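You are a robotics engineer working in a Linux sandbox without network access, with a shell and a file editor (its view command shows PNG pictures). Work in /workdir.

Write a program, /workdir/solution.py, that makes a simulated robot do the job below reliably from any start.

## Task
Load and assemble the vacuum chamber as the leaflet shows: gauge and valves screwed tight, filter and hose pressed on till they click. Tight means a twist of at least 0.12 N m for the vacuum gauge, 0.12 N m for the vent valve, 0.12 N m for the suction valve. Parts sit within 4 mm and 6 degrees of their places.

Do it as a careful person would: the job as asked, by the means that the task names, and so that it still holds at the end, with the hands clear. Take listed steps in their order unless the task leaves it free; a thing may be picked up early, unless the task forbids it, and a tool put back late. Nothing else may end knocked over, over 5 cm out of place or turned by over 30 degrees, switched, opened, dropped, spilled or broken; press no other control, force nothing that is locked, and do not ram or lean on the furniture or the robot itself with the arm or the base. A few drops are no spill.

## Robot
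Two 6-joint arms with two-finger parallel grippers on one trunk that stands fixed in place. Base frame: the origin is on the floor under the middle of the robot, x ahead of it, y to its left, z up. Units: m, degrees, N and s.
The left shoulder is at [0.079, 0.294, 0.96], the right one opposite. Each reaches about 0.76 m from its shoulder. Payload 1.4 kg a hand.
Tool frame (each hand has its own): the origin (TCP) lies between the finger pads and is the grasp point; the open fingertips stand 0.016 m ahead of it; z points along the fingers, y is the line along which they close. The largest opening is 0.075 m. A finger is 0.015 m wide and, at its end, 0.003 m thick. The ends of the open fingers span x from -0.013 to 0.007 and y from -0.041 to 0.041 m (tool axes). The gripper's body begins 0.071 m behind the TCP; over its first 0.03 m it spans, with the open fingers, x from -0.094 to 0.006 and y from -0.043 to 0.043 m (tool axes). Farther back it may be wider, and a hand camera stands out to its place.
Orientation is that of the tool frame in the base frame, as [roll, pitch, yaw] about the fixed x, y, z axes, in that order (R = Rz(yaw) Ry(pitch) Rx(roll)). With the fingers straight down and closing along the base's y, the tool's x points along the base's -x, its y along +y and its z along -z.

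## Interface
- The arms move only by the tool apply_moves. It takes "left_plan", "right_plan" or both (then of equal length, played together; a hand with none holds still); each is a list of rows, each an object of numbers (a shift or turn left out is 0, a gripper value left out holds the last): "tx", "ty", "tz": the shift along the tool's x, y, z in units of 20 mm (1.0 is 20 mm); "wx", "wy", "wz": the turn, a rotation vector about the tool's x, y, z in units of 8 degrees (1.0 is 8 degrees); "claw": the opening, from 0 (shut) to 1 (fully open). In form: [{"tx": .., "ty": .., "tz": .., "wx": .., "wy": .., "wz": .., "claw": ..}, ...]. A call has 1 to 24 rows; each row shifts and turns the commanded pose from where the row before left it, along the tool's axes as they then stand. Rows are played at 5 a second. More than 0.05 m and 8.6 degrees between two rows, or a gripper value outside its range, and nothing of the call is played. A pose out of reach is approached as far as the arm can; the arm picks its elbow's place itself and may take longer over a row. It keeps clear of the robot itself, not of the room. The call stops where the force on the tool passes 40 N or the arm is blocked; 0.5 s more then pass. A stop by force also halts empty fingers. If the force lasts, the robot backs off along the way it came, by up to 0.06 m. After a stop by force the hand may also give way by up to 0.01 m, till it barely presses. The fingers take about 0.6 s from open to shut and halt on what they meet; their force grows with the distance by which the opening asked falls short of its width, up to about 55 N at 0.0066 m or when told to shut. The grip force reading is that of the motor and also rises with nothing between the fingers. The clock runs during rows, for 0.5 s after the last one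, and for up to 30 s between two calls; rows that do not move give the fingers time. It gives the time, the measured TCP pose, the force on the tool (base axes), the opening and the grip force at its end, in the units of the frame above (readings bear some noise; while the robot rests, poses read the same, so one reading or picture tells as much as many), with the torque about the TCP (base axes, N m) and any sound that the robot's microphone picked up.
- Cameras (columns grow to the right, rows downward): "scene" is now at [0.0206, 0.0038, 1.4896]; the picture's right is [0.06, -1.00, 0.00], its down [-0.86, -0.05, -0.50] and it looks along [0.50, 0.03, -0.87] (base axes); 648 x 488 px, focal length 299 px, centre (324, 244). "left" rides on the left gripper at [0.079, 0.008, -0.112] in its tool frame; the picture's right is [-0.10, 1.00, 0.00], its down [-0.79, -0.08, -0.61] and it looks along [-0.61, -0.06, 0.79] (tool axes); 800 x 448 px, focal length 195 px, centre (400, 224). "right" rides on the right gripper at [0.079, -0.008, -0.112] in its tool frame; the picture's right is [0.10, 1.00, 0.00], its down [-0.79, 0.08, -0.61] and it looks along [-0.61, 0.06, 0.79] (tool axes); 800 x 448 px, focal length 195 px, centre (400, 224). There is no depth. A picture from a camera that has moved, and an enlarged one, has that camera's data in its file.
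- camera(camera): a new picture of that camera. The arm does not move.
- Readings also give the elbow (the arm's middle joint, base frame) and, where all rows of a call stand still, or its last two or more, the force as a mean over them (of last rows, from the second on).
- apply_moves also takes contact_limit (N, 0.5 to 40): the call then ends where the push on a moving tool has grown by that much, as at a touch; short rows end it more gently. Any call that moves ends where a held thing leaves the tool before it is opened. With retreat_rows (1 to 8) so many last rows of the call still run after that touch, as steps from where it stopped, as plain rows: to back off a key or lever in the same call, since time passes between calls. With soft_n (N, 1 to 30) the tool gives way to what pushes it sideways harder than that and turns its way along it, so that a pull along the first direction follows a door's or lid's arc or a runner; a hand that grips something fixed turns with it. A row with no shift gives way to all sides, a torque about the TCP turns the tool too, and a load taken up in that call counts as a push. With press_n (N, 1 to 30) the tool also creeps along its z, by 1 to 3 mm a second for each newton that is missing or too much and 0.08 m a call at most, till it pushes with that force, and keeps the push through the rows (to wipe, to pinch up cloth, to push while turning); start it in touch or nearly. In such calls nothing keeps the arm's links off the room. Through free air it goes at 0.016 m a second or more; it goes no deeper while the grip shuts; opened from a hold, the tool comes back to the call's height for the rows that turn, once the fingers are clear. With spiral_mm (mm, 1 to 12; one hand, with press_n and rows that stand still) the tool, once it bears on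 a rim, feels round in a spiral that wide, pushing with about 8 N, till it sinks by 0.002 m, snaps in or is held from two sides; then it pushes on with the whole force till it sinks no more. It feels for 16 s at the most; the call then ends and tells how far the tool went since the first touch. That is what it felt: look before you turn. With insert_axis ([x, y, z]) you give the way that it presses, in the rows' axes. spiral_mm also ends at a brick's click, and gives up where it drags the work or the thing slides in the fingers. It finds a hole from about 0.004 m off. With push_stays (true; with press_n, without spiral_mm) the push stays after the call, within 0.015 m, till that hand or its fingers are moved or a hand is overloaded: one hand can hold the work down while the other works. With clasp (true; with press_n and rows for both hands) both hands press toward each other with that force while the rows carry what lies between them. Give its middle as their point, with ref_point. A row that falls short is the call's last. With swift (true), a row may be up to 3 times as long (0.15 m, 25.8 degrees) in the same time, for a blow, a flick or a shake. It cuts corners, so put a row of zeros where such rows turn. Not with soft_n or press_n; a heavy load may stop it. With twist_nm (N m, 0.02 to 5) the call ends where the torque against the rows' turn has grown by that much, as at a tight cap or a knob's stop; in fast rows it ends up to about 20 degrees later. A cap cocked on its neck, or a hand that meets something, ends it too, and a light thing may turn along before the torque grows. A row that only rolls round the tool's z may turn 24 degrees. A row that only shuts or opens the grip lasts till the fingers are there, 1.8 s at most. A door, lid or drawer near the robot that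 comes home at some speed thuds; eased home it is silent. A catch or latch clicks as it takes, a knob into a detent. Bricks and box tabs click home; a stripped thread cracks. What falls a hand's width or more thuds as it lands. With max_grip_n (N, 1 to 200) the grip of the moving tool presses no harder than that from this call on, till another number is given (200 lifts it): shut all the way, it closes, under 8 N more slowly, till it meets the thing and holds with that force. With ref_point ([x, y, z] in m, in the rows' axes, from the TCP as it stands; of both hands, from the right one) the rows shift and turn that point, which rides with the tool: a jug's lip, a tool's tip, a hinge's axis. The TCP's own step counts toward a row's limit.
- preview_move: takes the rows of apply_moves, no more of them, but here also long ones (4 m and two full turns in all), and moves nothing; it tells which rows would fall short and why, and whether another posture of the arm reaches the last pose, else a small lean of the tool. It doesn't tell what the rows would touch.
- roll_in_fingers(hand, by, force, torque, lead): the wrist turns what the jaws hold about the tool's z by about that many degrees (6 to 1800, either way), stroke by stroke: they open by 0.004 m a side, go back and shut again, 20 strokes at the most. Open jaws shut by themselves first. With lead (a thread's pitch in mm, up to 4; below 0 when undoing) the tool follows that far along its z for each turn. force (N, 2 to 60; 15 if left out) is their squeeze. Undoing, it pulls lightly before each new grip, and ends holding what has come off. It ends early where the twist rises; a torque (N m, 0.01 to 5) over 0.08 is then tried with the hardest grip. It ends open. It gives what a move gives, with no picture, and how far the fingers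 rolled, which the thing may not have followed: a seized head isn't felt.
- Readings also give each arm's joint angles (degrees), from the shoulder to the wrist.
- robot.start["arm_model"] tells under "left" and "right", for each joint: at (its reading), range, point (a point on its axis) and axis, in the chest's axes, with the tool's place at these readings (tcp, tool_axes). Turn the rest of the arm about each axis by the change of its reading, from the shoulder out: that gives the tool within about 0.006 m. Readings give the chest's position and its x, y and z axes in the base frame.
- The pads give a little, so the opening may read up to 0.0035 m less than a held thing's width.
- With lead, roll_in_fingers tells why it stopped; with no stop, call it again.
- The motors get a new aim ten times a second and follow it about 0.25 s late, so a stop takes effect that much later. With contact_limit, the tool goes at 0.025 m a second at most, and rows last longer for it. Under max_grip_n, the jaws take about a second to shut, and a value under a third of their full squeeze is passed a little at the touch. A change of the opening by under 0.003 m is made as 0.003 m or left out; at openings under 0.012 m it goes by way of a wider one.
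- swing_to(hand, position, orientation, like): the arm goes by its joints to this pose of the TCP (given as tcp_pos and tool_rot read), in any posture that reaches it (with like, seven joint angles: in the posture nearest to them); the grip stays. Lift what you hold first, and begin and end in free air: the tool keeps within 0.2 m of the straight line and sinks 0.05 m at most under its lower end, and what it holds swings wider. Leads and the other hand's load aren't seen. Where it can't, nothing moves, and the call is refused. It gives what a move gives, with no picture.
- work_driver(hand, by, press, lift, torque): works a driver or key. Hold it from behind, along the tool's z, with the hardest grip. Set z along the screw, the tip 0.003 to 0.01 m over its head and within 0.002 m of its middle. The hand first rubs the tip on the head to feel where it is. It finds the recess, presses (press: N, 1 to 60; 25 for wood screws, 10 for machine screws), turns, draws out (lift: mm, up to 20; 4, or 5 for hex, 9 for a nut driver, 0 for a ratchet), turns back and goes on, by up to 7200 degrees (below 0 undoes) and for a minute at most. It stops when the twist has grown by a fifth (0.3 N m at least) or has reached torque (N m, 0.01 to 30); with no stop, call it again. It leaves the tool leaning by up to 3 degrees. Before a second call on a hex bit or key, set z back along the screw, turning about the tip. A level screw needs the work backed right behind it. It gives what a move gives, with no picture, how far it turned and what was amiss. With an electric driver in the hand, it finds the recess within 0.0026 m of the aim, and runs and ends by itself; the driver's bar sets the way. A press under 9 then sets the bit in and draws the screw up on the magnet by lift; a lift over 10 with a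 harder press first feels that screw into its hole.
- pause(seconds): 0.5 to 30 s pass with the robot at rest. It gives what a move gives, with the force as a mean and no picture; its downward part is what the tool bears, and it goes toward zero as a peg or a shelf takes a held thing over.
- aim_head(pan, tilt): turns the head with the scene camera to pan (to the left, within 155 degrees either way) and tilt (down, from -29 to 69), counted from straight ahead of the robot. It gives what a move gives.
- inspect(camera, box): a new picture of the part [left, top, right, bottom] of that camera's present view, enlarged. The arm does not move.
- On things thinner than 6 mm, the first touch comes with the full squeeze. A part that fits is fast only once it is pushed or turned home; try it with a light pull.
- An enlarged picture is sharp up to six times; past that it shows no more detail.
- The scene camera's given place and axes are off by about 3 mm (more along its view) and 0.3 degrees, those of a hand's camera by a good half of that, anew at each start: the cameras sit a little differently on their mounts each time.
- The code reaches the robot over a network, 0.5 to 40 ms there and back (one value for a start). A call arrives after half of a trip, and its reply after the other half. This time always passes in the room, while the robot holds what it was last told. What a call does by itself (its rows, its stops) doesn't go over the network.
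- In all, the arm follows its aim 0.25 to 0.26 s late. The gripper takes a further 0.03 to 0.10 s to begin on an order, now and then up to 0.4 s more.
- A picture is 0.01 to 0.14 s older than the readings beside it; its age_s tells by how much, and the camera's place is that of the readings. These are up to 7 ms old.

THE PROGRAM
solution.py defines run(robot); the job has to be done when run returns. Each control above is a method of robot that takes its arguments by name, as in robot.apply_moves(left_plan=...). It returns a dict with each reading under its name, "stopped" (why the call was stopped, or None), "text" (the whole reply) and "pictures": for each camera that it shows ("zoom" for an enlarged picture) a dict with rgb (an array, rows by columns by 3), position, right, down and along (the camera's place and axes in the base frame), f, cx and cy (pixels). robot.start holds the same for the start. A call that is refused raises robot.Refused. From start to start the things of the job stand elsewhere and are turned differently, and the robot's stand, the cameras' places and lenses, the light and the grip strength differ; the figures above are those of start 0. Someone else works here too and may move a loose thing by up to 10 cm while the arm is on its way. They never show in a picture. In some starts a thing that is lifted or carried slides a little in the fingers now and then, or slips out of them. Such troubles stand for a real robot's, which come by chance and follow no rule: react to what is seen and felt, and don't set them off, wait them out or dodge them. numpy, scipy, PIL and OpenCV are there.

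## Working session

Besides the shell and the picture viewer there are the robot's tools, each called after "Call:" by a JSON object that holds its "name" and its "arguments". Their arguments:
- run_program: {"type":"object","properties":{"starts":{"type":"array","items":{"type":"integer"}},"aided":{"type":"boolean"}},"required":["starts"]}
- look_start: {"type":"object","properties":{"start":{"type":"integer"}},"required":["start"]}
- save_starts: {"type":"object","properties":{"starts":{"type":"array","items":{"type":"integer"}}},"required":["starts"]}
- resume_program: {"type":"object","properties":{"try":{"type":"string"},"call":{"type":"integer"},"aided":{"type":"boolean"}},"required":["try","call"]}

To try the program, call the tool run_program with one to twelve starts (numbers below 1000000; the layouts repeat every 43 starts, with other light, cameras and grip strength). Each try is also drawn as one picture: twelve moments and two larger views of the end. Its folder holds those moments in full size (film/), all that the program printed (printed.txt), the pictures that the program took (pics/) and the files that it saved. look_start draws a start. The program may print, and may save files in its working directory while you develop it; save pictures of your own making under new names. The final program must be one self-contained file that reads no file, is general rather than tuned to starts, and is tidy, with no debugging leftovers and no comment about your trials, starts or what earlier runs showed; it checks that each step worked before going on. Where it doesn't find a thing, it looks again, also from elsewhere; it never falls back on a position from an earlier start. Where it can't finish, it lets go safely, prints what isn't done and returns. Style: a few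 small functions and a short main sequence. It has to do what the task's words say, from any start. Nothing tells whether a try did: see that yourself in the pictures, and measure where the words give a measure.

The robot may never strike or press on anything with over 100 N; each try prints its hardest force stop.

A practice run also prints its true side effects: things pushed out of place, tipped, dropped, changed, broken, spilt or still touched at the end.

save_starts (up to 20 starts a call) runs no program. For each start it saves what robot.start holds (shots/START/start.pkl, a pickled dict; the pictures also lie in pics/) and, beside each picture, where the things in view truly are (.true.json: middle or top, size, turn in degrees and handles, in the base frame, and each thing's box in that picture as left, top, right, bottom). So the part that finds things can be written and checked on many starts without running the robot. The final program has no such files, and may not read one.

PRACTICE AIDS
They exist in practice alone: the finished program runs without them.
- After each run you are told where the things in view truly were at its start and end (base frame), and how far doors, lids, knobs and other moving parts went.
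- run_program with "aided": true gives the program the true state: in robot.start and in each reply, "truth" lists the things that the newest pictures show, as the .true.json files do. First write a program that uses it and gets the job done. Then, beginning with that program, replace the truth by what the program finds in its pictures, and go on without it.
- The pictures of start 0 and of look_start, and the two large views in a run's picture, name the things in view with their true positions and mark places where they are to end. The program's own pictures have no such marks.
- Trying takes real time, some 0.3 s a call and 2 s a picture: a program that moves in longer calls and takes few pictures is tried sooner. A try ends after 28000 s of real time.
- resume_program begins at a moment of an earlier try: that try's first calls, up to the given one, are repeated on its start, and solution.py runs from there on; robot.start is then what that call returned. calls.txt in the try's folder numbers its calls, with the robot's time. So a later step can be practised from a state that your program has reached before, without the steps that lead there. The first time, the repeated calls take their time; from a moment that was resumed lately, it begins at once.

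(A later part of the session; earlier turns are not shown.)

```bash
cd /workdir && cat src/h_find.py src/i_job.py
```

```text
# ---------------------------------------------------------------- finding the parts

CELL = 0.002
CLEAR = 0.42
PERCHES = {'pot': [], 'carrier': [6], 'first cup': [10], 'second cup': [10], 'gasket': [74.5], 'lid': [83], 'filter': [100, 150], 'coupler': [100, 150]}


def likeness(picture, pixels, colours):
    """For each of these colours, how much each of a grid of pixels looks like it (0 to 1)."""
    seen, maps = picture.inside(pixels, 1), picture.sample(pixels) - picture.cast
    grey = seen & (np.abs(maps[..., 1:]) < 0.12).all(-1)
    maps[..., 0] = np.clip(maps[..., 0] - np.median(maps[grey, 0] if grey.any() else maps[..., 0]), -0.65, 0.75)

    def like(colour):
        if colour == 'edge':
            return np.tanh(8 * np.hypot(*np.gradient(maps[..., 0])))
        mean, width = np.float32(COLOURS[colour])
        return np.exp(-0.5 * (((maps - mean) / width) ** 2).sum(-1))
    return {colour: like(colour) * seen for colour in colours}


def square(middle, pitch, half):
    return middle + pitch * np.stack(np.meshgrid(*[np.arange(-half, half + 1)] * 2), -1)


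def plan_view(picture, z, colour):
    """The points of a grid over the bench at that height, and how much each looks like this colour."""
    points = np.stack(np.meshgrid(np.arange(0.12, 0.86, CELL), np.arange(-0.64, 0.74, CELL), [z], indexing='ij'), -1)[:, :, 0]
    small = picture.reduced(picture.on_level(picture.size / 2, z), 1.6 / CELL)
    return points, likeness(small, small.project(points), [colour])[colour]


def unblocked(picture, points, blockers):
    """Which of these points are seen with none of the blockers on the line of sight."""
    rays = unit(points - picture.camera.p).reshape(-1, 3)
    return np.all([np.ones(len(rays), bool), *(body.hit(picture.camera.p, rays)[0] > 8 for body in blockers)], 0).reshape(points.shape[:-1])


def patches(picture, mark, floor, blockers):
    """Where the picture shows patches like this mark, the clearest first."""
    colour, height, inner, outer, _ = mark
    points, like = plan_view(picture, floor + height / 1000, colour)
    n = int((outer + 12) / 1000 / CELL)
    r = np.hypot(*np.mgrid[-n:n + 1, -n:n + 1]) * CELL * 1000
    within, around = (r >= inner) & (r <= outer), (r > outer + 3) & (r < outer + 12)
    response = cv2.filter2D(like, -1, within / within.sum() - 0.5 * around / around.sum(), borderType=cv2.BORDER_CONSTANT)
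    peaks = (response == ndimage.maximum_filter(response, min(n, 20) - 2)) & (response > 0.06)
    points = points[peaks][np.argsort(-response[peaks])]
    return points[unblocked(picture, points, blockers)]


def trace(picture, part, T, grid):
    """For each colour of the part, which pixels of the grid would show it."""
    colours = Body(T, part.solids).hit(picture.camera.p, picture.rays(grid.reshape(-1, 2)))[1].reshape(*grid.shape[:2], 3)
    return {c: np.float32((colours == COLOURS[c][0]).all(-1)) for c in part.colours}


def paint(picture, part, T, grid):
    """A quicker trace for parts without hollows."""
    labels, eye = np.full(grid.shape[:2], 99, np.uint8), carry(inv(T), picture.camera.p)
    for solid in part.solids if part.level else sorted(part.solids, key=lambda s: -length(s.corners.mean(0) - eye)):
        cells = (picture.project(carry(T, solid.corners)) - grid[0, 0]) / (grid[1, 1] - grid[0, 0])
        cv2.fillConvexPoly(labels, cv2.convexHull(np.int32(cells * 16)), list(COLOURS).index(solid.colour), shift=4)
    return {c: np.float32(labels == list(COLOURS).index(c)) for c in part.colours}


def in_view(picture, grid, point, blockers):
    """Which pixels of a grid show what is as far off as this point."""
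    eye, rays = picture.camera.p, picture.rays(grid.reshape(-1, 2))
    return np.all([picture.inside(grid).ravel(), *(body.hit(eye, rays)[0] > length(point - eye) for body in blockers)], 0).reshape(grid.shape[:2])


def match(picture, part, centre, turns, reach, blockers):
    """The pose within reach of centre, in one of these orientations, in which the part's colours match best."""
    cell = part.radius / 24
    picture = picture.reduced(centre, 2 / cell)
    middle, pitch, slack = picture.project(centre), cell * picture.scale(centre), int(reach / cell)
    grid, wider = square(middle, pitch, 30), square(middle, pitch, 30 + slack)
    shown = part.level or in_view(picture, wider[::2, ::2], centre, blockers).repeat(2, 0).repeat(2, 1)[:-1, :-1]
    like = {colour: np.where(shown, seen, np.float32(0.25)) for colour, seen in likeness(picture, wider, part.colours).items()}
    best, strict = (-np.inf, None), part.level and part.holds
    for R in turns:
        masks = (trace if len(turns) == 1 else paint)(picture, part, frame(R, centre - R @ part.pivot), grid)
        areas = [(cv2.matchTemplate(like[c], mask, cv2.TM_CCORR), mask.sum() + 1e-3) for c, mask in masks.items()]
        _, score, _, place = cv2.minMaxLoc(sum(n ** 0.3 * np.log(0.05 + np.abs(met) / n) if strict else met - 0.25 * n for met, n in areas))
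        if score > best[0]:
            best = score, frame(R, picture.on_level(middle + pitch * (np.array(place) - slack), centre[2]) - R @ part.pivot)
    return best[1]


def colour_share(picture, part, blockers):
    """How well the part's colours are seen where they should be (0 to 1); small patches count nearly as much as large ones."""
    picture = picture.reduced(part.middle, 60 / part.radius)
    grid = square(picture.project(part.middle), part.radius / 30 * picture.scale(part.middle), 36)
    like, shown = likeness(picture, grid, part.colours), in_view(picture, grid, part.middle, blockers)
    masks = {c: (mask > 0) & shown for c, mask in trace(picture, part, part.T, grid).items()}
    shares = [(np.log(0.05 + like[c][mask].mean()), mask.sum() ** 0.3) for c, mask in masks.items() if mask.sum() > 12]
    return float(np.exp(sum(s * w for s, w in shares) / sum(w for _, w in shares))) if shares else 0.7 * (not masks)


def resting_turns(part, tilts):
    """The orientations in which a part may lie, at these tilts."""
    if part.level:
        return [turn(UP, spin) for spin in part.spins]
    return [turn(UP, yaw) @ turn([0, 1, 0], tilt) @ turn(UP, spin)
            for tilt in tilts for yaw in (range(0, 360, 15) if tilt % 180 else [0]) for spin in part.spins[::6]]


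def spin_to_fit(picture, part, blockers=(), within=180):
    """Turns a part about its axis to where its edges agree best with the picture."""
    start, small = part.T, picture.reduced(part.middle, 60 / part.radius)

    def score(spin):
        part.T = spun(start, spin)
        outline = Outline(small, part, blockers)
        return (outline.agreement() - 0.3) * outline.weight.sum()
    spins = wrap(np.array(part.spins), len(part.spins) * part.spins.step)
    part.T = spun(start, max(spins[np.abs(spins) <= within], key=score))


def put_down(picture, part, floor, supports):
    """Slides a part along the line of sight to the lowest place over the floor where it is clear of the supports."""
    sight = part.middle - picture.camera.p
    part.T = shifted(part.T, sight / sight[2] * (floor - (part.p[2] if part.level else part.hull[:, 2].min())))
    while not part.level and clearance(carry(part.T, part.skin), 0, supports, 0) < -0.003:
        part.T = shifted(part.T, sight / sight[2] * 0.002)


def doubt_of(part, sideways=5, height=3):
    return spread(12 if not part.level else 0.5 if part.p[2] < TABLE + 0.04 else 6, 12 if len(part.spins) > 1 or not part.level else 0, sideways, height)


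def settle(picture, part, blockers, reach, within=180):
    """Fits a part that is no more than reach (mm) off to the picture; tells how well it fits (0 to 1)."""
    fit(picture, part, doubt_of(part, max(reach, 5)), blockers, (reach, reach / 2))
    if part.holds and len(part.spins) > 1 and within:
        spin_to_fit(picture, part, blockers, within)
    fit(picture, part, doubt_of(part, 3, 2), blockers, (2, 1, 0.5) if picture.scale(part.middle) > 3000 else (2, 1))
    return (agreement(picture, part, blockers) * colour_share(picture, part, blockers)) ** 0.5


def try_at(picture, part, point, reach, floor, blockers, tilts):
    """Seeks a part, however it is turned, near this point; tells how well it fits."""
    centre = flat(point) + (floor + part.pivot[2]) * UP if part.level else picture.on_level(picture.project(point), floor + 0.014)
    turns = resting_turns(part, tilts)
    part.T = match(picture, part, centre, turns, reach, blockers) if part.colours else frame(turns[0], centre - part.pivot)
    return settle(picture, part, blockers, max(3, 60 * part.radius)) if colour_share(picture, part, blockers) > 0.15 else 0.0


def off_sight(picture, part, point):
    """How far a point lies from the line of sight to a part."""
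    return length(np.cross(unit(part.middle - picture.camera.p), point - picture.camera.p))


def overlap(picture, part, other):
    """Whether a sighting of a part is only the other part seen again."""
    if part.level:
        return off_sight(picture, part, other.middle) < 0.5 * max(part.radius, other.radius)
    return unblocked(picture, carry(part.T, part.skin), [other]).mean() < 0.35


def locate(picture, parts, others, floor=TABLE):
    """Seeks parts that lie at this height, apart from the others; the clearest sightings count first."""
    found = []
    for part in parts:
        for mark in part.marks:
            for point in patches(picture, mark, floor, others)[:4 if part.level else 10]:
                score = try_at(picture, part, point, mark[4] / 1000, floor, others, part.rests)
                refuted = any(off_sight(picture, part, place) < 0.015 for place in part.refuted)
                found.append((score * (0.65 if refuted else 1), part, part.T))
        part.T, part.score = None, 0
    for score, part, T in sorted(found, key=lambda sighting: -sighting[0]):
        if part.T is None and score > 0.25:
            part.T, part.score = T, score
            if any(overlap(picture, part, other) for other in others + parts if other is not part and other.T is not None):
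                part.T, part.score = None, 0


def scan(robot, name, camera=None):
    """A sharp picture of the bench, put together from enlarged pieces of a camera's view."""
    wide = Picture.of(robot.camera(camera=name)['pictures'][name])
    wide.camera = camera or wide.camera
    size, rgb = wide.size // 4, cv2.resize(wide.rgb, None, fx=4, fy=4, interpolation=cv2.INTER_LINEAR)
    pixels = wide.project([(x, y, TABLE) for x in np.arange(0.18, 0.75, 0.04) for y in np.arange(-0.56, 0.66, 0.04)])
    for left, top in (np.unique(pixels[wide.inside(pixels)] // size, axis=0) * size).astype(int).tolist():
        right, bottom = (size + (left, top)).tolist()
        piece = robot.inspect(camera=name, box=[left, top, right, bottom])['pictures']['zoom']['rgb']
        window = rgb[4 * top:4 * bottom, 4 * left:4 * right]
        window[:] = cv2.convertScaleAbs(cv2.resize(piece, window.shape[1::-1]), alpha=np.median(window) / max(np.median(piece), 1))
    bottom = int(np.clip(pixels[:, 1].max() + 30, 30, wide.size[1]))
    return Picture(rgb[:4 * bottom], 4 * wide.f, 4 * wide.centre + 1.5, wide.camera)


def perches(part):
    """The heights in and on the chamber at which a part may have been left."""
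    return [TABLE + height / 1000 for height in PERCHES.get(part.name, [100])]


def search(bench, picture, parts, heights=(TABLE,)):
    """Seeks these parts in a picture; each keeps its clearest sighting."""
    for floor, group in product(heights, [[part] for part in parts if part.level] + [[part for part in parts if not part.level]]):
        supports = [part for part in [bench.parts['holder'], *bench.chamber() * (floor > TABLE)]
                    if part.T is not None and all(part.marks != sought.marks for sought in group)]
        former = [(part.score, part.T) for part in group]
        locate(picture, group, bench.known(*supports, *group), floor)
        for part, (score, T) in zip(group, former):
            perched = part.score > (CLEAR if part.level else 0.5) and any(length(flat(part.middle - other.p)) < 0.12 for other in bench.chamber())
            if part.score > score and (floor == TABLE or perched):
                put_down(picture, part, floor, supports)
            else:
                part.score, part.T = score, T


def off_its_seat(picture, lid):
    """Whether the lid, as it has just been seen, lies beside the gasket's middle; or, if it has not been seen there, on the bench."""
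    if lid.score <= CLEAR:
        locate(picture, [lid], [])
        return lid.score > CLEAR
    fits, gasket = [], Body(None, lid.base.solids)
    for gasket.T in (lid.base.T, frame(p=lid.p - 0.0085 * UP)):
        fit(picture, gasket, spread(0.3, 0, 5, 1), [], (6, 3, 1.5))
        fits.append((agreement(picture, gasket), length(flat(gasket.p - lid.p))))
    return max(fits)[1] > 0.007


def follow_chamber(bench, picture):
    """Finds the chamber again, with all that is in and on it."""
    chamber, lid = bench.chamber(), bench.parts['lid']
    guide = next(bench.parts[name] for name in ('lid', 'gasket', 'pot') if bench.parts[name] in chamber)
    before, score = guide.T, guide.score
    locate(picture, [guide], [], before[2, 3])
    if guide is lid and off_its_seat(picture, lid):
        lid.base = None
        return
    shift = flat(guide.p - before[:3, 3]) if guide.score > CLEAR else np.zeros(3)
    guide.T, guide.score = before, score
    bench.shift_chamber(shift * (length(shift) > 0.005))
    moved = length(shift) > 0.015
    for part in [part for part in chamber if part.level and len(part.spins) > 1][-1:] if moved or guide is lid else ():
        before = part.T
        spin_to_fit(picture, part, chamber, 60)
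        for other in chamber:
            if other is not part and (moved or other.base is lid):
                other.T = part.T @ inv(before) @ other.T


def find_hose(bench, picture):
    """Notes where the hose runs, apart from its end at the coupler."""
    points, like = plan_view(picture, TABLE + 0.008, 'blue')
    blue = like > 0.3
    points = points[ndimage.binary_opening(blue, np.ones((2, 2))) & ~ndimage.binary_dilation(ndimage.binary_opening(blue, np.ones((9, 9))), iterations=5)]
    points = points[unblocked(picture, points, [part for part in bench.known() if 'blue' in part.colours or part.name == 'leaflet'])]
    for part in bench.known():
        if 'blue' in part.colours and not part.level:
            points = points[np.linalg.norm(points - part.middle, axis=1) > 0.04]
    bench.hose = Cloud(points)


def front_of(picture, pot):
    """The bearing of the pot's label, if that is toward the robot, else of the robot."""
    bearings = np.arange(110, 250, 0.5)
    wall = np.array([[pot.p + 0.08 * heading(b) + z * UP for b in bearings] for z in np.arange(0.03, 0.056, 0.002)])
    colours = picture.sample(picture.project(wall)) - picture.cast
    yellow = (colours[..., 2] > np.maximum(0.3, colours[..., 1])).mean(0)
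    label = np.convolve(np.minimum(yellow, 0.5) - 0.25, np.ones(101), 'same')
< truncated lines 266-381 >
...ers, 8, 10 if part.level else 180), part.T
    for tilts in (part.rests, PROPPED * (not part.level)):
        if tilts and score < (0.45 if part.level else 0.65 if tilts is part.rests else 0.5):
            anew = try_at(picture, part, middle, 0.03, before[2, 3] if part.level else middle[2] - 0.014, blockers, tilts)
            score, T = (anew, part.T) if anew > score else (score, T)
    part.T, part.score = T, max(score, CLEAR + 0.01)
    clear = agreement(picture, part, blockers)
    if (score < 0.33 and clear < 0.42) if part.level else clear < (0.38 if score > 0.33 else 0.55):
        part.T = before
        if not hidden:
            part.score, part.refuted = 0, [*part.refuted, middle]
            raise Trouble(f'the {part.name} is not where it was')


def squared(part, held):
    """How a part lies once the fingers have shut. The pads set a small one in their middle, and across or along their line of closing."""
    axis, middle = held[:3, 2], carry(held, part.pivot[2] * UP)
    R = align(axis, axis * ([1, 0, 1] if abs(axis[1]) < 0.7 else [0, 1, 0]))
    return held if part.level else frame(R, middle * [1, 0, 1] - R @ middle) @ held


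def seek_load(picture, part, blockers):
    """Shifts a part in the hand, and rolls a small one, to where it lies best on the picture's edges."""
    start, found = part.T, []
    for spin in range(-40, 41, 8) if len(part.spins) > 1 and not part.level else [0]:
        part.T = spun(start, spin)
        shift, missed = best_shift(picture, [part], blockers, 0, 0.005)
        found.append((missed + abs(spin) / 2000, shifted(part.T, shift)))
    part.T = min(found, key=lambda pair: pair[0])[1]


def fit_load(picture, arm, tilt, moved, blockers):
    """Fits the part in the hand to the picture: with a tilt, tipped by about that much; gives the evidence, and its pose."""
    part = arm.load
    part.T = arm.tool @ frame(turn([0, 1, 0], tilt or 0)) @ arm.held
    if moved:
        seek_load(picture, part, blockers)
    across = unit(np.cross(arm.tool[:3, 1] + 0.01 * arm.tool[:3, 0], part.axis))
    tipping = 5 if part.level else (0.1, 0.1 if tilt is None else 4)
    doubt = spread(tipping, 6 * (len(part.spins) > 1), 3, 3, np.c_[across, np.cross(part.axis, across), part.axis])
    fit(picture, part, doubt, blockers, (8, 4, 2, 1, 0.5) if part.level else (1.5, 1, 0.5))
    return Outline(picture.reduced(part.middle, 8000), part, blockers).evidence(), part.T


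def inspect_load(bench, arm):
    """Measures how the part lies in the fingers: as before or, if that fits clearly better, slid or even tipped."""
    part, found = arm.load, []
    part.T = arm.tool @ arm.held
    picture, blockers = arm.look(part.middle + (part.hull - part.middle) * (1 + 0.006 / part.radius)), bench.blockers(part)
    for tilt, moved in GUESSES[part.level:]:
        evidence, T = fit_load(picture, arm, tilt, moved, blockers)
        found.append((evidence - 0.002 * moved - (0 if tilt is None else 0.015 + 0.001 * abs(tilt)), evidence, T))
        _, evidence, part.T = max(found, key=lambda guess: guess[0])
        clear = agreement(picture, part, blockers)
        if (part.level or len(found) > 1) and (evidence > 0.8 * part.sharp or clear > (0.5 if part.level else 0.62)):
            break
    if clear < 0.3:
        part.T = arm.tool @ arm.held
        raise Trouble(f'the {part.name} has slid in the fingers')
    arm.held, part.sharp = inv(arm.tool) @ part.T, evidence


def inspect_chamber(bench, arm, base, doubt=0.004):
    """Measures the chamber, and most closely this part of it."""
    chamber, keyed = bench.chamber(), len(base.spins) > 1
    picture, blockers = arm.look(np.vstack([part.hull for part in chamber])), bench.blockers()
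    shift, missed = best_shift(picture, chamber, blockers, (TABLE - bench.parts['pot'].p[2]) * (doubt > 0.003) / 2 * UP, doubt)
    if missed > 0.7:
        raise Trouble(f'the {base.name} is not where it was')
    bench.shift_chamber(shift)
    fit(picture, base, spread(0, 700 * doubt * keyed, 0.7, 0.4), blockers, (3, 1.5, 0.8) if keyed else (1, 0.7))
    if keyed and (clear := agreement(picture, base, blockers)) < 0.48:
        before = base.T
        spin_to_fit(picture, base, blockers, 30)
        fit(picture, base, spread(0, 3, 1.5, 1.5), blockers, (4, 2, 0.8))
        base.T = base.T if agreement(picture, base, blockers) > clear + 0.1 else before


def inspect_place(bench, arm, base, doubt=0.004):
    """Measures the part in the hand and the chamber; and for a fitting the lid once more, right where it is to go."""
    inspect_load(bench, arm)
    inspect_chamber(bench, arm, base, doubt)
    if arm.load.name in STUDS:
        stud = stud_of(arm.load, 0)[:3, 3]
        port = Body(base.T, [solid for solid in base.solids if length(flat(solid.corners.mean(0) - stud)) < 0.02])
        picture, blockers = arm.look(np.vstack([port.hull, arm.load.hull])), bench.blockers(*bench.chamber())
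        fit(picture, port, spread(0, 0, 1.5, 1.5), blockers, (4, 2, 1, 0.5))
        bench.shift_chamber((port.p - base.p) * (agreement(picture, port, blockers) > 0.35))


def hover_over(grasp):
    """The tool's pose over a grasp, with the fingertips clear of the part."""
    T = grasp.part.T @ grasp.pose
    return grasp.arm.raised(T, np.clip(grasp.part.hull[:, 2].max() + 0.026 - T[2, 3], 0.025, 0.05))


def hover(bench, grasp):
    park(bench, *(arm for arm in bench.arms if arm is not grasp.arm))
    travel(bench, grasp.arm, grasp.arm.raised(hover_over(grasp), 0.015), grasp.opening)


def home_in(bench, grasp):
    """Centres the hand over a grasp by close looks; tells whether the grasp holds up to them."""
    arm, part = grasp.arm, grasp.part
    for _ in range(3):
        arm.creep(hover_over(grasp), 0.0015)
        before = part.T
        inspect_part(bench, arm, part)
        if len(part.spins) > 1 and not part.level:
            grasp.pose = spun(np.eye(4), bearing((inv(part.T) @ before)[:3, 0])) @ grasp.pose
        if not hovers(arm, T := part.resting @ grasp.pose) or touches(arm, T, grasp.opening, bench.obstacles(part, bench.table)):
            return False
        if gap(part.T, before)[0] < 0.003:
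            break
    return True


def approach(bench, part, choose):
    """Brings a hand over the part, till the grasp that is chosen after a close look is the one that it hovers over; gives that, and its goal."""
    for looks in range(6):
        options = grasps(bench, part)
        at_hand = [grasp for grasp in options if looks > 1 and hovers(grasp.arm, part.T @ grasp.pose)]
        if (move := at_hand and choose(at_hand) or choose(options)) is None:
            raise OutOfReach(f'no hand can take the {part.name} toward its place')
        grasp = move[0]
        if not looks or not hovers(grasp.arm, part.T @ grasp.pose):
            hover(bench, grasp)
            inspect_part(bench, grasp.arm, part)
        elif home_in(bench, grasp):
            return move
    raise Trouble(f'no grasp on the {part.name} holds up to a close look')


def pick(bench, grasp, lift=HOVER):
    arm, part = grasp.arm, grasp.part
    if abs(arm.width - grasp.opening) > 0.003:
        arm.grip(grasp.opening)
    stopped = arm.line(part.T @ grasp.pose, 0.005, contact_limit=12)
    if not stopped or gap(arm.tool, part.T @ grasp.pose)[0] < 0.007:
        arm.grip(0, part.squeeze)
    if abs(arm.width - grasp.width + 0.002) > 0.005:
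        bench.misses.append(part.T @ grasp.pose)
        raise Trouble(f'the fingers missed the {part.name}')
    arm.load, arm.held, part.origin, part.sharp = part, squared(part, inv(arm.tool) @ part.T), part.T, np.inf
    if arm.rise(lift) or arm.width < 0.005:
        raise Trouble(f'the {part.name} did not come up')
    inspect_load(bench, arm)


def let_go(arm, lift=HOVER):
    """Opens the fingers a little and takes them up and away; from a coupler that stands, backward first."""
    part, arm.load, arm.lag = arm.load, None, np.zeros(6)
    if part:
        part.T = arm.tool @ arm.held
    hooked = part and part.spare and part.axis[2] > 0.8
    arm.relax()
    for wider in (0.005, 0.007) if hooked else [0.012]:
        arm.grip(arm.width + wider)
    if hooked:
        way, poses = way_back(arm.tool), [yawed(arm.tool, yaw) for yaw in (0, 10, -10, 20, -20)]
        arm.line(arm.raised(max(poses, key=lambda T: min(3, joint_room(arm.posture(shifted(T, 0.04 * way + 0.03 * UP))))), 0.04, way), 0.004)
    arm.rise(lift)


def from_above(options):
    return min(((grasp, None) for grasp in options), key=lambda move: move[0].cost + 5 * move[0].pose[2, 2], default=None)


def take_hold(bench, part):
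    """Grips a part where it stands; gives the arm."""
    grasp, _ = approach(bench, part, from_above)
    pick(bench, grasp, 0)
    return grasp.arm


def lay_down(bench, arm, goal):
    travel(bench, arm, arm.raised(goal @ inv(arm.held), 0.035))
    inspect_load(bench, arm)
    arm.creep(shifted(goal, 0.012 * UP) @ inv(arm.held), 0.002)
    arm.line(shifted(goal, -0.003 * UP) @ inv(arm.held), 0.003)
    part = arm.load
    let_go(arm)
    part.T = goal


def move_roughly(bench, grasp, goal, lift=HOVER):
    """Grips something without a close look, and takes it to the goal."""
    arm, part, down = grasp.arm, grasp.part, -0.002 * UP
    hover(bench, grasp)
    arm.creep(hover_over(grasp), 0.002)
    for limit in (10, 14):
        if arm.tool[2, 3] > (part.T @ grasp.pose)[2, 3] + 0.003:
            arm.line(shifted(part.T @ grasp.pose, down), 0.005, contact_limit=limit)
    arm.grip(0, 20)
    if not 0.003 < arm.width < 2 * part.radius:
        bench.misses.append(part.T @ grasp.pose)
        raise Trouble(f'the fingers missed the {part.name}')
    arm.load, arm.held, part.origin = part, inv(arm.tool) @ part.T, part.T
    arm.rise(lift)
    travel(bench, arm, arm.raised(goal @ inv(arm.held), lift))
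    arm.line(shifted(goal @ inv(arm.held), -down), 0.005, contact_limit=10)
    let_go(arm)


def shift_aside(bench, part, spots, lift=HOVER):
    """Takes a small part anyhow, if need be by its hose, to one of these spots (each with a cost) where it can be gripped well."""
    here, hose = part.T, bench.hose.spaced(part.middle, 0.045, 0.25) if part.spare else []
    ends = [part.middle + share * part.pivot[2] * part.axis for share in (0, 0.7, -0.7)]
    options = next(filter(None, (snatches(bench, part, point, k >= len(ends)) for k, point in enumerate([*ends, *hose]))), [])
    goals = [(shifted(yawed(here, yaw), flat(spot - part.middle)), cost + abs(yaw) / 60)
             for spot, cost in spots if length(spot - part.middle) > 0.06 for yaw in range(-90, 91, 30)]
    for _ in range(8):
        if (move := best_move(bench, options, goals)) is None:
            break
        part.T = move[1]
        onward, part.T = grasps(bench, part), here
        if len(onward) > 10:
            return move_roughly(bench, *move, lift)
        goals = [(goal, cost) for goal, cost in goals if length(goal[:3, 3] - move[1][:3, 3]) > 0.04]
    raise Trouble(f'no hand can get at the {part.name}')


def as_held(arm):
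    return [Grasp(arm, arm.load, inv(arm.held), arm.width, arm.width, 0)]


def fetch(bench, part, goals):
    """Picks a part up, by way of other places if that is needed; gives the arm, and the goal that it can bring the part to."""
    def choose(options):
        return best_move(bench, options, goals) or by_stopover(bench, part, options, goals)

    for _ in range(4):
        grasp, _ = approach(bench, part, choose)
        pick(bench, grasp)
        arm = grasp.arm
        if (move := choose(as_held(arm))) is None:
            raise Trouble(f'the {part.name} cannot be set down as it is held')
        if any(move[1] is goal for goal, _ in goals):
            return arm, move[1]
        lay_down(bench, arm, move[1])
        if part.spare:
            survey(bench)
            look_for(bench, part)
    raise Trouble(f'the {part.name} comes no nearer to its place')


def bring(bench, part, base, offsets):
    """Fetches a part and holds it over one of these places on the base, each with a cost; gives the arm and the place. A wide part stays aside to clear the view."""
    arm, goal = fetch(bench, part, [(base.T @ offset, cost) for offset, cost in offsets])
    top = arm.raised(goal @ inv(arm.held), part.hover[0])
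    asides = [shifted(top, 0.05 * heading(bearing(-top[:3, 0]) + way)) for way in (0, 50, -50, 100, -100) if part.radius > 0.07]
    travel(bench, arm, next((T for T in asides if crowding(arm, T, arm.width, bench.obstacles(part), 3) == 0), top))
    return arm, inv(base.T) @ goal


def holding_at(arm, place, height=0.0, spin=0.0):
    """The tool's pose that has the part in the hand so high over a place. A fitting keeps its turn, but for this spin."""
    place = place if arm.load.level else yawed(upright(arm.tool @ arm.held, place[:3, 3]), spin)
    return shifted(place, height * UP) @ inv(arm.held)


def line_up(bench, arm, base, offset):
    """Brings the part in the hand exactly over its place, at this offset from the base."""
    part = arm.load
    for k in range(5):
        inspect_place(bench, arm, base, 0.0015 if k else 0.004)
        place = base.T @ offset
        if k and length(flat(part.p - place[:3, 3])) < 0.0007 + 0.0002 * k and angle(part.axis, UP) < 1.5:
            return
        if touches(arm, holding_at(arm, place), arm.width, bench.obstacles(part), 0.004):
            raise Trouble(f'the {part.name} cannot be set down as it is held')
        arm.creep(holding_at(arm, place, part.hover[1]), 0.0008, arm.held[:3, 3])


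def any_turn(offset):
    return [(spun(offset, spin), 0) for spin in range(0, 360, 10)]


def sits(bench, arm, part, base, offset, limits=(0.0035, 0.003, 3)):
    """Whether the hand's camera sees a part, which has been let go, in its place: no more aside, too high or tilted than the limits."""
    inspect_chamber(bench, arm, base)
    part.T = base.T @ offset
    picture, blockers = arm.look(part.hull), bench.blockers(part)
    for reaches in ((5, 2.5), (1.5, 0.8)):
        fit(picture, part, spread(3, 10 * (len(part.spins) > 1), 3, 3), blockers, reaches)
    if agreement(picture, part, blockers) < 0.25:
        raise Trouble(f'the {part.name} is not seen in its place')
    miss = inv(base.T @ offset) @ part.T
    if np.greater([length(miss[:2, 3]), miss[2, 3], angle(miss[:3, 2], UP)], limits).any():
        return False
    part.T = base.T @ offset @ frame(turn(UP, bearing(miss[:3, 0])), flat(carry(miss, 1.5 * part.pivot[2] * UP)))
    return True


def seat(bench, part, base, offsets):
    """Sets a part into one of these places on the base."""
    for _ in range(3):
        arm, offset = bring(bench, part, base, offsets)
        line_up(bench, arm, base, offset)
        arm.line(holding_at(arm, base.T @ offset, -0.002), 0.004)
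        let_go(arm, max(part.hover[0] - 0.02, HOVER))
        if sits(bench, arm, part, base, offset):
            part.base = base
            return
    raise Trouble(f'the {part.name} does not sit right')
```

```bash
cd /workdir && sed -n 225,370p src/h_find.py; sed -n 1,40p src/i_job.py
```

```text
def follow_chamber(bench, picture):
    """Finds the chamber again, with all that is in and on it."""
    chamber, lid = bench.chamber(), bench.parts['lid']
    guide = next(bench.parts[name] for name in ('lid', 'gasket', 'pot') if bench.parts[name] in chamber)
    before, score = guide.T, guide.score
    locate(picture, [guide], [], before[2, 3])
    if guide is lid and off_its_seat(picture, lid):
        lid.base = None
        return
    shift = flat(guide.p - before[:3, 3]) if guide.score > CLEAR else np.zeros(3)
    guide.T, guide.score = before, score
    bench.shift_chamber(shift * (length(shift) > 0.005))
    moved = length(shift) > 0.015
    for part in [part for part in chamber if part.level and len(part.spins) > 1][-1:] if moved or guide is lid else ():
        before = part.T
        spin_to_fit(picture, part, chamber, 60)
        for other in chamber:
            if other is not part and (moved or other.base is lid):
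                other.T = part.T @ inv(before) @ other.T


def find_hose(bench, picture):
    """Notes where the hose runs, apart from its end at the coupler."""
    points, like = plan_view(picture, TABLE + 0.008, 'blue')
    blue = like > 0.3
    points = points[ndimage.binary_opening(blue, np.ones((2, 2))) & ~ndimage.binary_dilation(ndimage.binary_opening(blue, np.ones((9, 9))), iterations=5)]
    points = points[unblocked(picture, points, [part for part in bench.known() if 'blue' in part.colours or part.name == 'leaflet'])]
    for part in bench.known():
        if 'blue' in part.colours and not part.level:
            points = points[np.linalg.norm(points - part.middle, axis=1) > 0.04]
    bench.hose = Cloud(points)


def front_of(picture, pot):
    """The bearing of the pot's label, if that is toward the robot, else of the robot."""
    bearings = np.arange(110, 250, 0.5)
    wall = np.array([[pot.p + 0.08 * heading(b) + z * UP for b in bearings] for z in np.arange(0.03, 0.056, 0.002)])
    colours = picture.sample(picture.project(wall)) - picture.cast
    yellow = (colours[..., 2] > np.maximum(0.3, colours[..., 1])).mean(0)
    label = np.convolve(np.minimum(yellow, 0.5) - 0.25, np.ones(101), 'same')
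    return bearings[label.argmax()] if label.max() > 12 else 180


def find_room(bench, picture):
    """Notes bare spots on the bench, among the things."""
    points, like = plan_view(picture, TABLE, 'edge')
    bare = ndimage.maximum_filter(ndimage.uniform_filter(like, 4), 31) < 0.45
    places = [part.middle[:2] for part in bench.known() if part.score > CLEAR or part.level] + ([] if bench.area is None else list(bench.area.points))
    if len(places) < 4:
        raise Trouble('the parts are not seen')
    bench.area, spots = Delaunay(places), points[::18, ::18][bare[::18, ::18]]
    bench.spots = spots[(bench.area.find_simplex(spots[:, None, :2] + ring_points(0.02, 0, 4)[:, :2]) >= 0).all(1)]


def survey(bench):
    """Finds everything anew with the head's camera; a part that is hidden from it is taken to lie where a hand's camera has seen it."""
    with suppress(Trouble):
        park(bench)
    picture, pot, gasket = scan(bench.robot, 'scene'), bench.parts['pot'], bench.parts['gasket']
    former = {part: part.T for part in bench.known() if part.score > CLEAR and not part.level}
    for part in bench.known(*bench.chamber()):
        part.T, part.score = None, 0
    if pot.T is not None:
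        follow_chamber(bench, picture)
    search(bench, picture, [part for part in bench.parts.values() if part.T is None and part.base is None])
    for part in bench.parts.values():
        if part.holds and not part.base and part.score < CLEAR:
            search(bench, picture, [part], perches(part))
        if part in former and part.score < CLEAR and unblocked(picture, carry(former[part], part.skin), bench.chamber()).mean() < 0.7:
            part.T, part.score = former[part], CLEAR + 0.01
    if pot.T is not None and not gasket.base and (gasket.T is None or length(flat(gasket.p - pot.p)) > 0.14):
        pot.T = frame(turn(UP, front_of(picture, pot) + 90), pot.p)
    find_hose(bench, picture)
    find_room(bench, picture)
    return picture


def look_from(bench, arm, x, y):
    """A sharp picture of the bench from the camera of a hand, taken over this place."""
    park(bench, *(other for other in bench.arms if other is not arm))
    travel(bench, arm, tool_down([x, y * SIDE[arm.hand], TABLE + 0.23], 0, 20 + 150 * max(0, x - 0.45)))
    return scan(bench.robot, arm.hand, Body(arm.tool @ arm.eye))


def follow_hose(bench, coupler):
    """If the hose runs in under the trunk, takes its unseen end to be there."""
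    inmost = min(bench.hose.points, key=lambda point: point[0], default=None)
    if inmost is not None and inmost[0] < 0.225:
        coupler.T = lying_at(coupler, inmost - [0.06, 0, 0], SIDEWAYS[:3, :3])


def look_for(bench, part):
    """Seeks a part that has not been seen clearly, from nearer and from other sides, on the bench and on the chamber."""
    for (x, y), arm in product(((0.58, 0.2), (0.42, 0.42), (0.36, 0.12)), bench.arms):
        if part.score > CLEAR or part.base:
            break
        with suppress(Trouble):
            search(bench, look_from(bench, arm, x, y), [part], [TABLE, *perches(part)])
    if part.spare and part.score < CLEAR and not part.base:
        follow_hose(bench, part)
    if part.T is None and not part.base:
        raise Trouble(f'the {part.name} is nowhere to be seen')
    part.score = max(part.score, CLEAR + 0.01)


def wrist_guess(arm, picture, parts, blockers):
    """Offsets of the wrist's joints that bring the parts' outlines near to the picture's edges."""
    outlines = [Outline(picture, part, blockers) for part in parts]
    points, normals, contrast = [np.vstack(x)[::3] for x in zip(*((o.points(), o.normals(), unit(o.contrast)) for o in outlines))]
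    coarse = picture.reduced(points.mean(0), picture.scale(points.mean(0)) / 3)

    def score(offsets):
        arm.set_errors(np.r_[0, 0, 0, offsets, np.zeros(9)])
        picture.camera.T = arm.tool @ arm.eye
        pixels = coarse.project(points)[None]
        return np.tanh(3 * ((coarse.sample(pixels + 0.6 * normals) - coarse.sample(pixels - 0.6 * normals))[0] * contrast).sum(1)).sum()
    score(max(product(np.arange(-6, 6.1, 1.2), repeat=3), key=score))


def calibrate(bench, arm):
    """Learns the arm's errors from how its camera sees the large parts."""
    parts, sightings, side = [part for part in bench.known() if part.level and part.holds], [], -SIDE[arm.hand]

    def misfit(errors):
        arm.set_errors(errors * ERROR_SPREAD)
        misses = [errors]
        for q, read, points, seen in sightings:
            local = carry(inv(arm.corrected(q, read) @ arm.eye), points)
            misses.append(np.cross(local, unit(seen)).ravel() / 0.001 * (6 / len(points)) ** 0.5)
        return np.concatenate(misses)

    for x, y, yaw, pitch in ((0.42, 0.14, 25, 15), (0.42, 0.1, 95, 5), (0.45, 0.08, 35, 40), (0.42, 0.16, -50, 5)):
        travel(bench, arm, tool_down([x, -side * y, TABLE + 0.18], side * yaw, pitch))
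        picture, hand = arm.look(), arm.bodies()[:1]
        if not sightings:
            wrist_guess(arm, picture, parts, [*hand, *parts])
        fit(picture, picture.camera, spread(1, 1, 5, 5), hand, (10, 5, 2.5), parts)
        outlines = [o for o in (Outline(picture, part, [*hand, *parts]) for part in parts) if o.agreement() > 0.4]
        if len(outlines) > 1:
            points = np.vstack([o.points()[::8] for o in outlines])
            sightings.append((arm.q, arm.read, points, carry(inv(picture.camera.T), points)))
            misfit(least_squares(misfit, arm.errors / ERROR_SPREAD, diff_step=1e-3, x_scale=1.0).x)
    if len(sightings) < 2:
        raise Trouble(f'the {arm.hand} camera does not see the parts')
    park(bench, arm)
# ---------------------------------------------------------------- taking and placing

GUESSES = [(None, False), (0, False), (None, True), *((side * tilt, True) for tilt in range(6, 31, 6) for side in (1, -1))]


def inspect_part(bench, arm, part):
    """Measures a loose part with the hand's camera; one that is mostly hidden from it may keep its former pose."""
    picture = arm.look(part.middle + (part.hull - part.middle) * (1 + 0.02 / part.radius))
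    blockers, before, middle = bench.blockers(part), part.T, part.middle
    hidden = len(Outline(picture, part, blockers).local) < 0.4 * len(Outline(picture, part).local)
    score, T = settle(picture, part, blockers, 8, 10 if part.level else 180), part.T
    for tilts in (part.rests, PROPPED * (not part.level)):
        if tilts and score < (0.45 if part.level else 0.65 if tilts is part.rests else 0.5):
            anew = try_at(picture, part, middle, 0.03, before[2, 3] if part.level else middle[2] - 0.014, blockers, tilts)
            score, T = (anew, part.T) if anew > score else (score, T)
    part.T, part.score = T, max(score, CLEAR + 0.01)
    clear = agreement(picture, part, blockers)
    if (score < 0.33 and clear < 0.42) if part.level else clear < (0.38 if score > 0.33 else 0.55):
        part.T = before
        if not hidden:
            part.score, part.refuted = 0, [*part.refuted, middle]
            raise Trouble(f'the {part.name} is not where it was')


def squared(part, held):
    """How a part lies once the fingers have shut. The pads set a small one in their middle, and across or along their line of closing."""
    axis, middle = held[:3, 2], carry(held, part.pivot[2] * UP)
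    R = align(axis, axis * ([1, 0, 1] if abs(axis[1]) < 0.7 else [0, 1, 0]))
    return held if part.level else frame(R, middle * [1, 0, 1] - R @ middle) @ held


def seek_load(picture, part, blockers):
    """Shifts a part in the hand, and rolls a small one, to where it lies best on the picture's edges."""
    start, found = part.T, []
    for spin in range(-40, 41, 8) if len(part.spins) > 1 and not part.level else [0]:
        part.T = spun(start, spin)
        shift, missed = best_shift(picture, [part], blockers, 0, 0.005)
        found.append((missed + abs(spin) / 2000, shifted(part.T, shift)))
    part.T = min(found, key=lambda pair: pair[0])[1]
```

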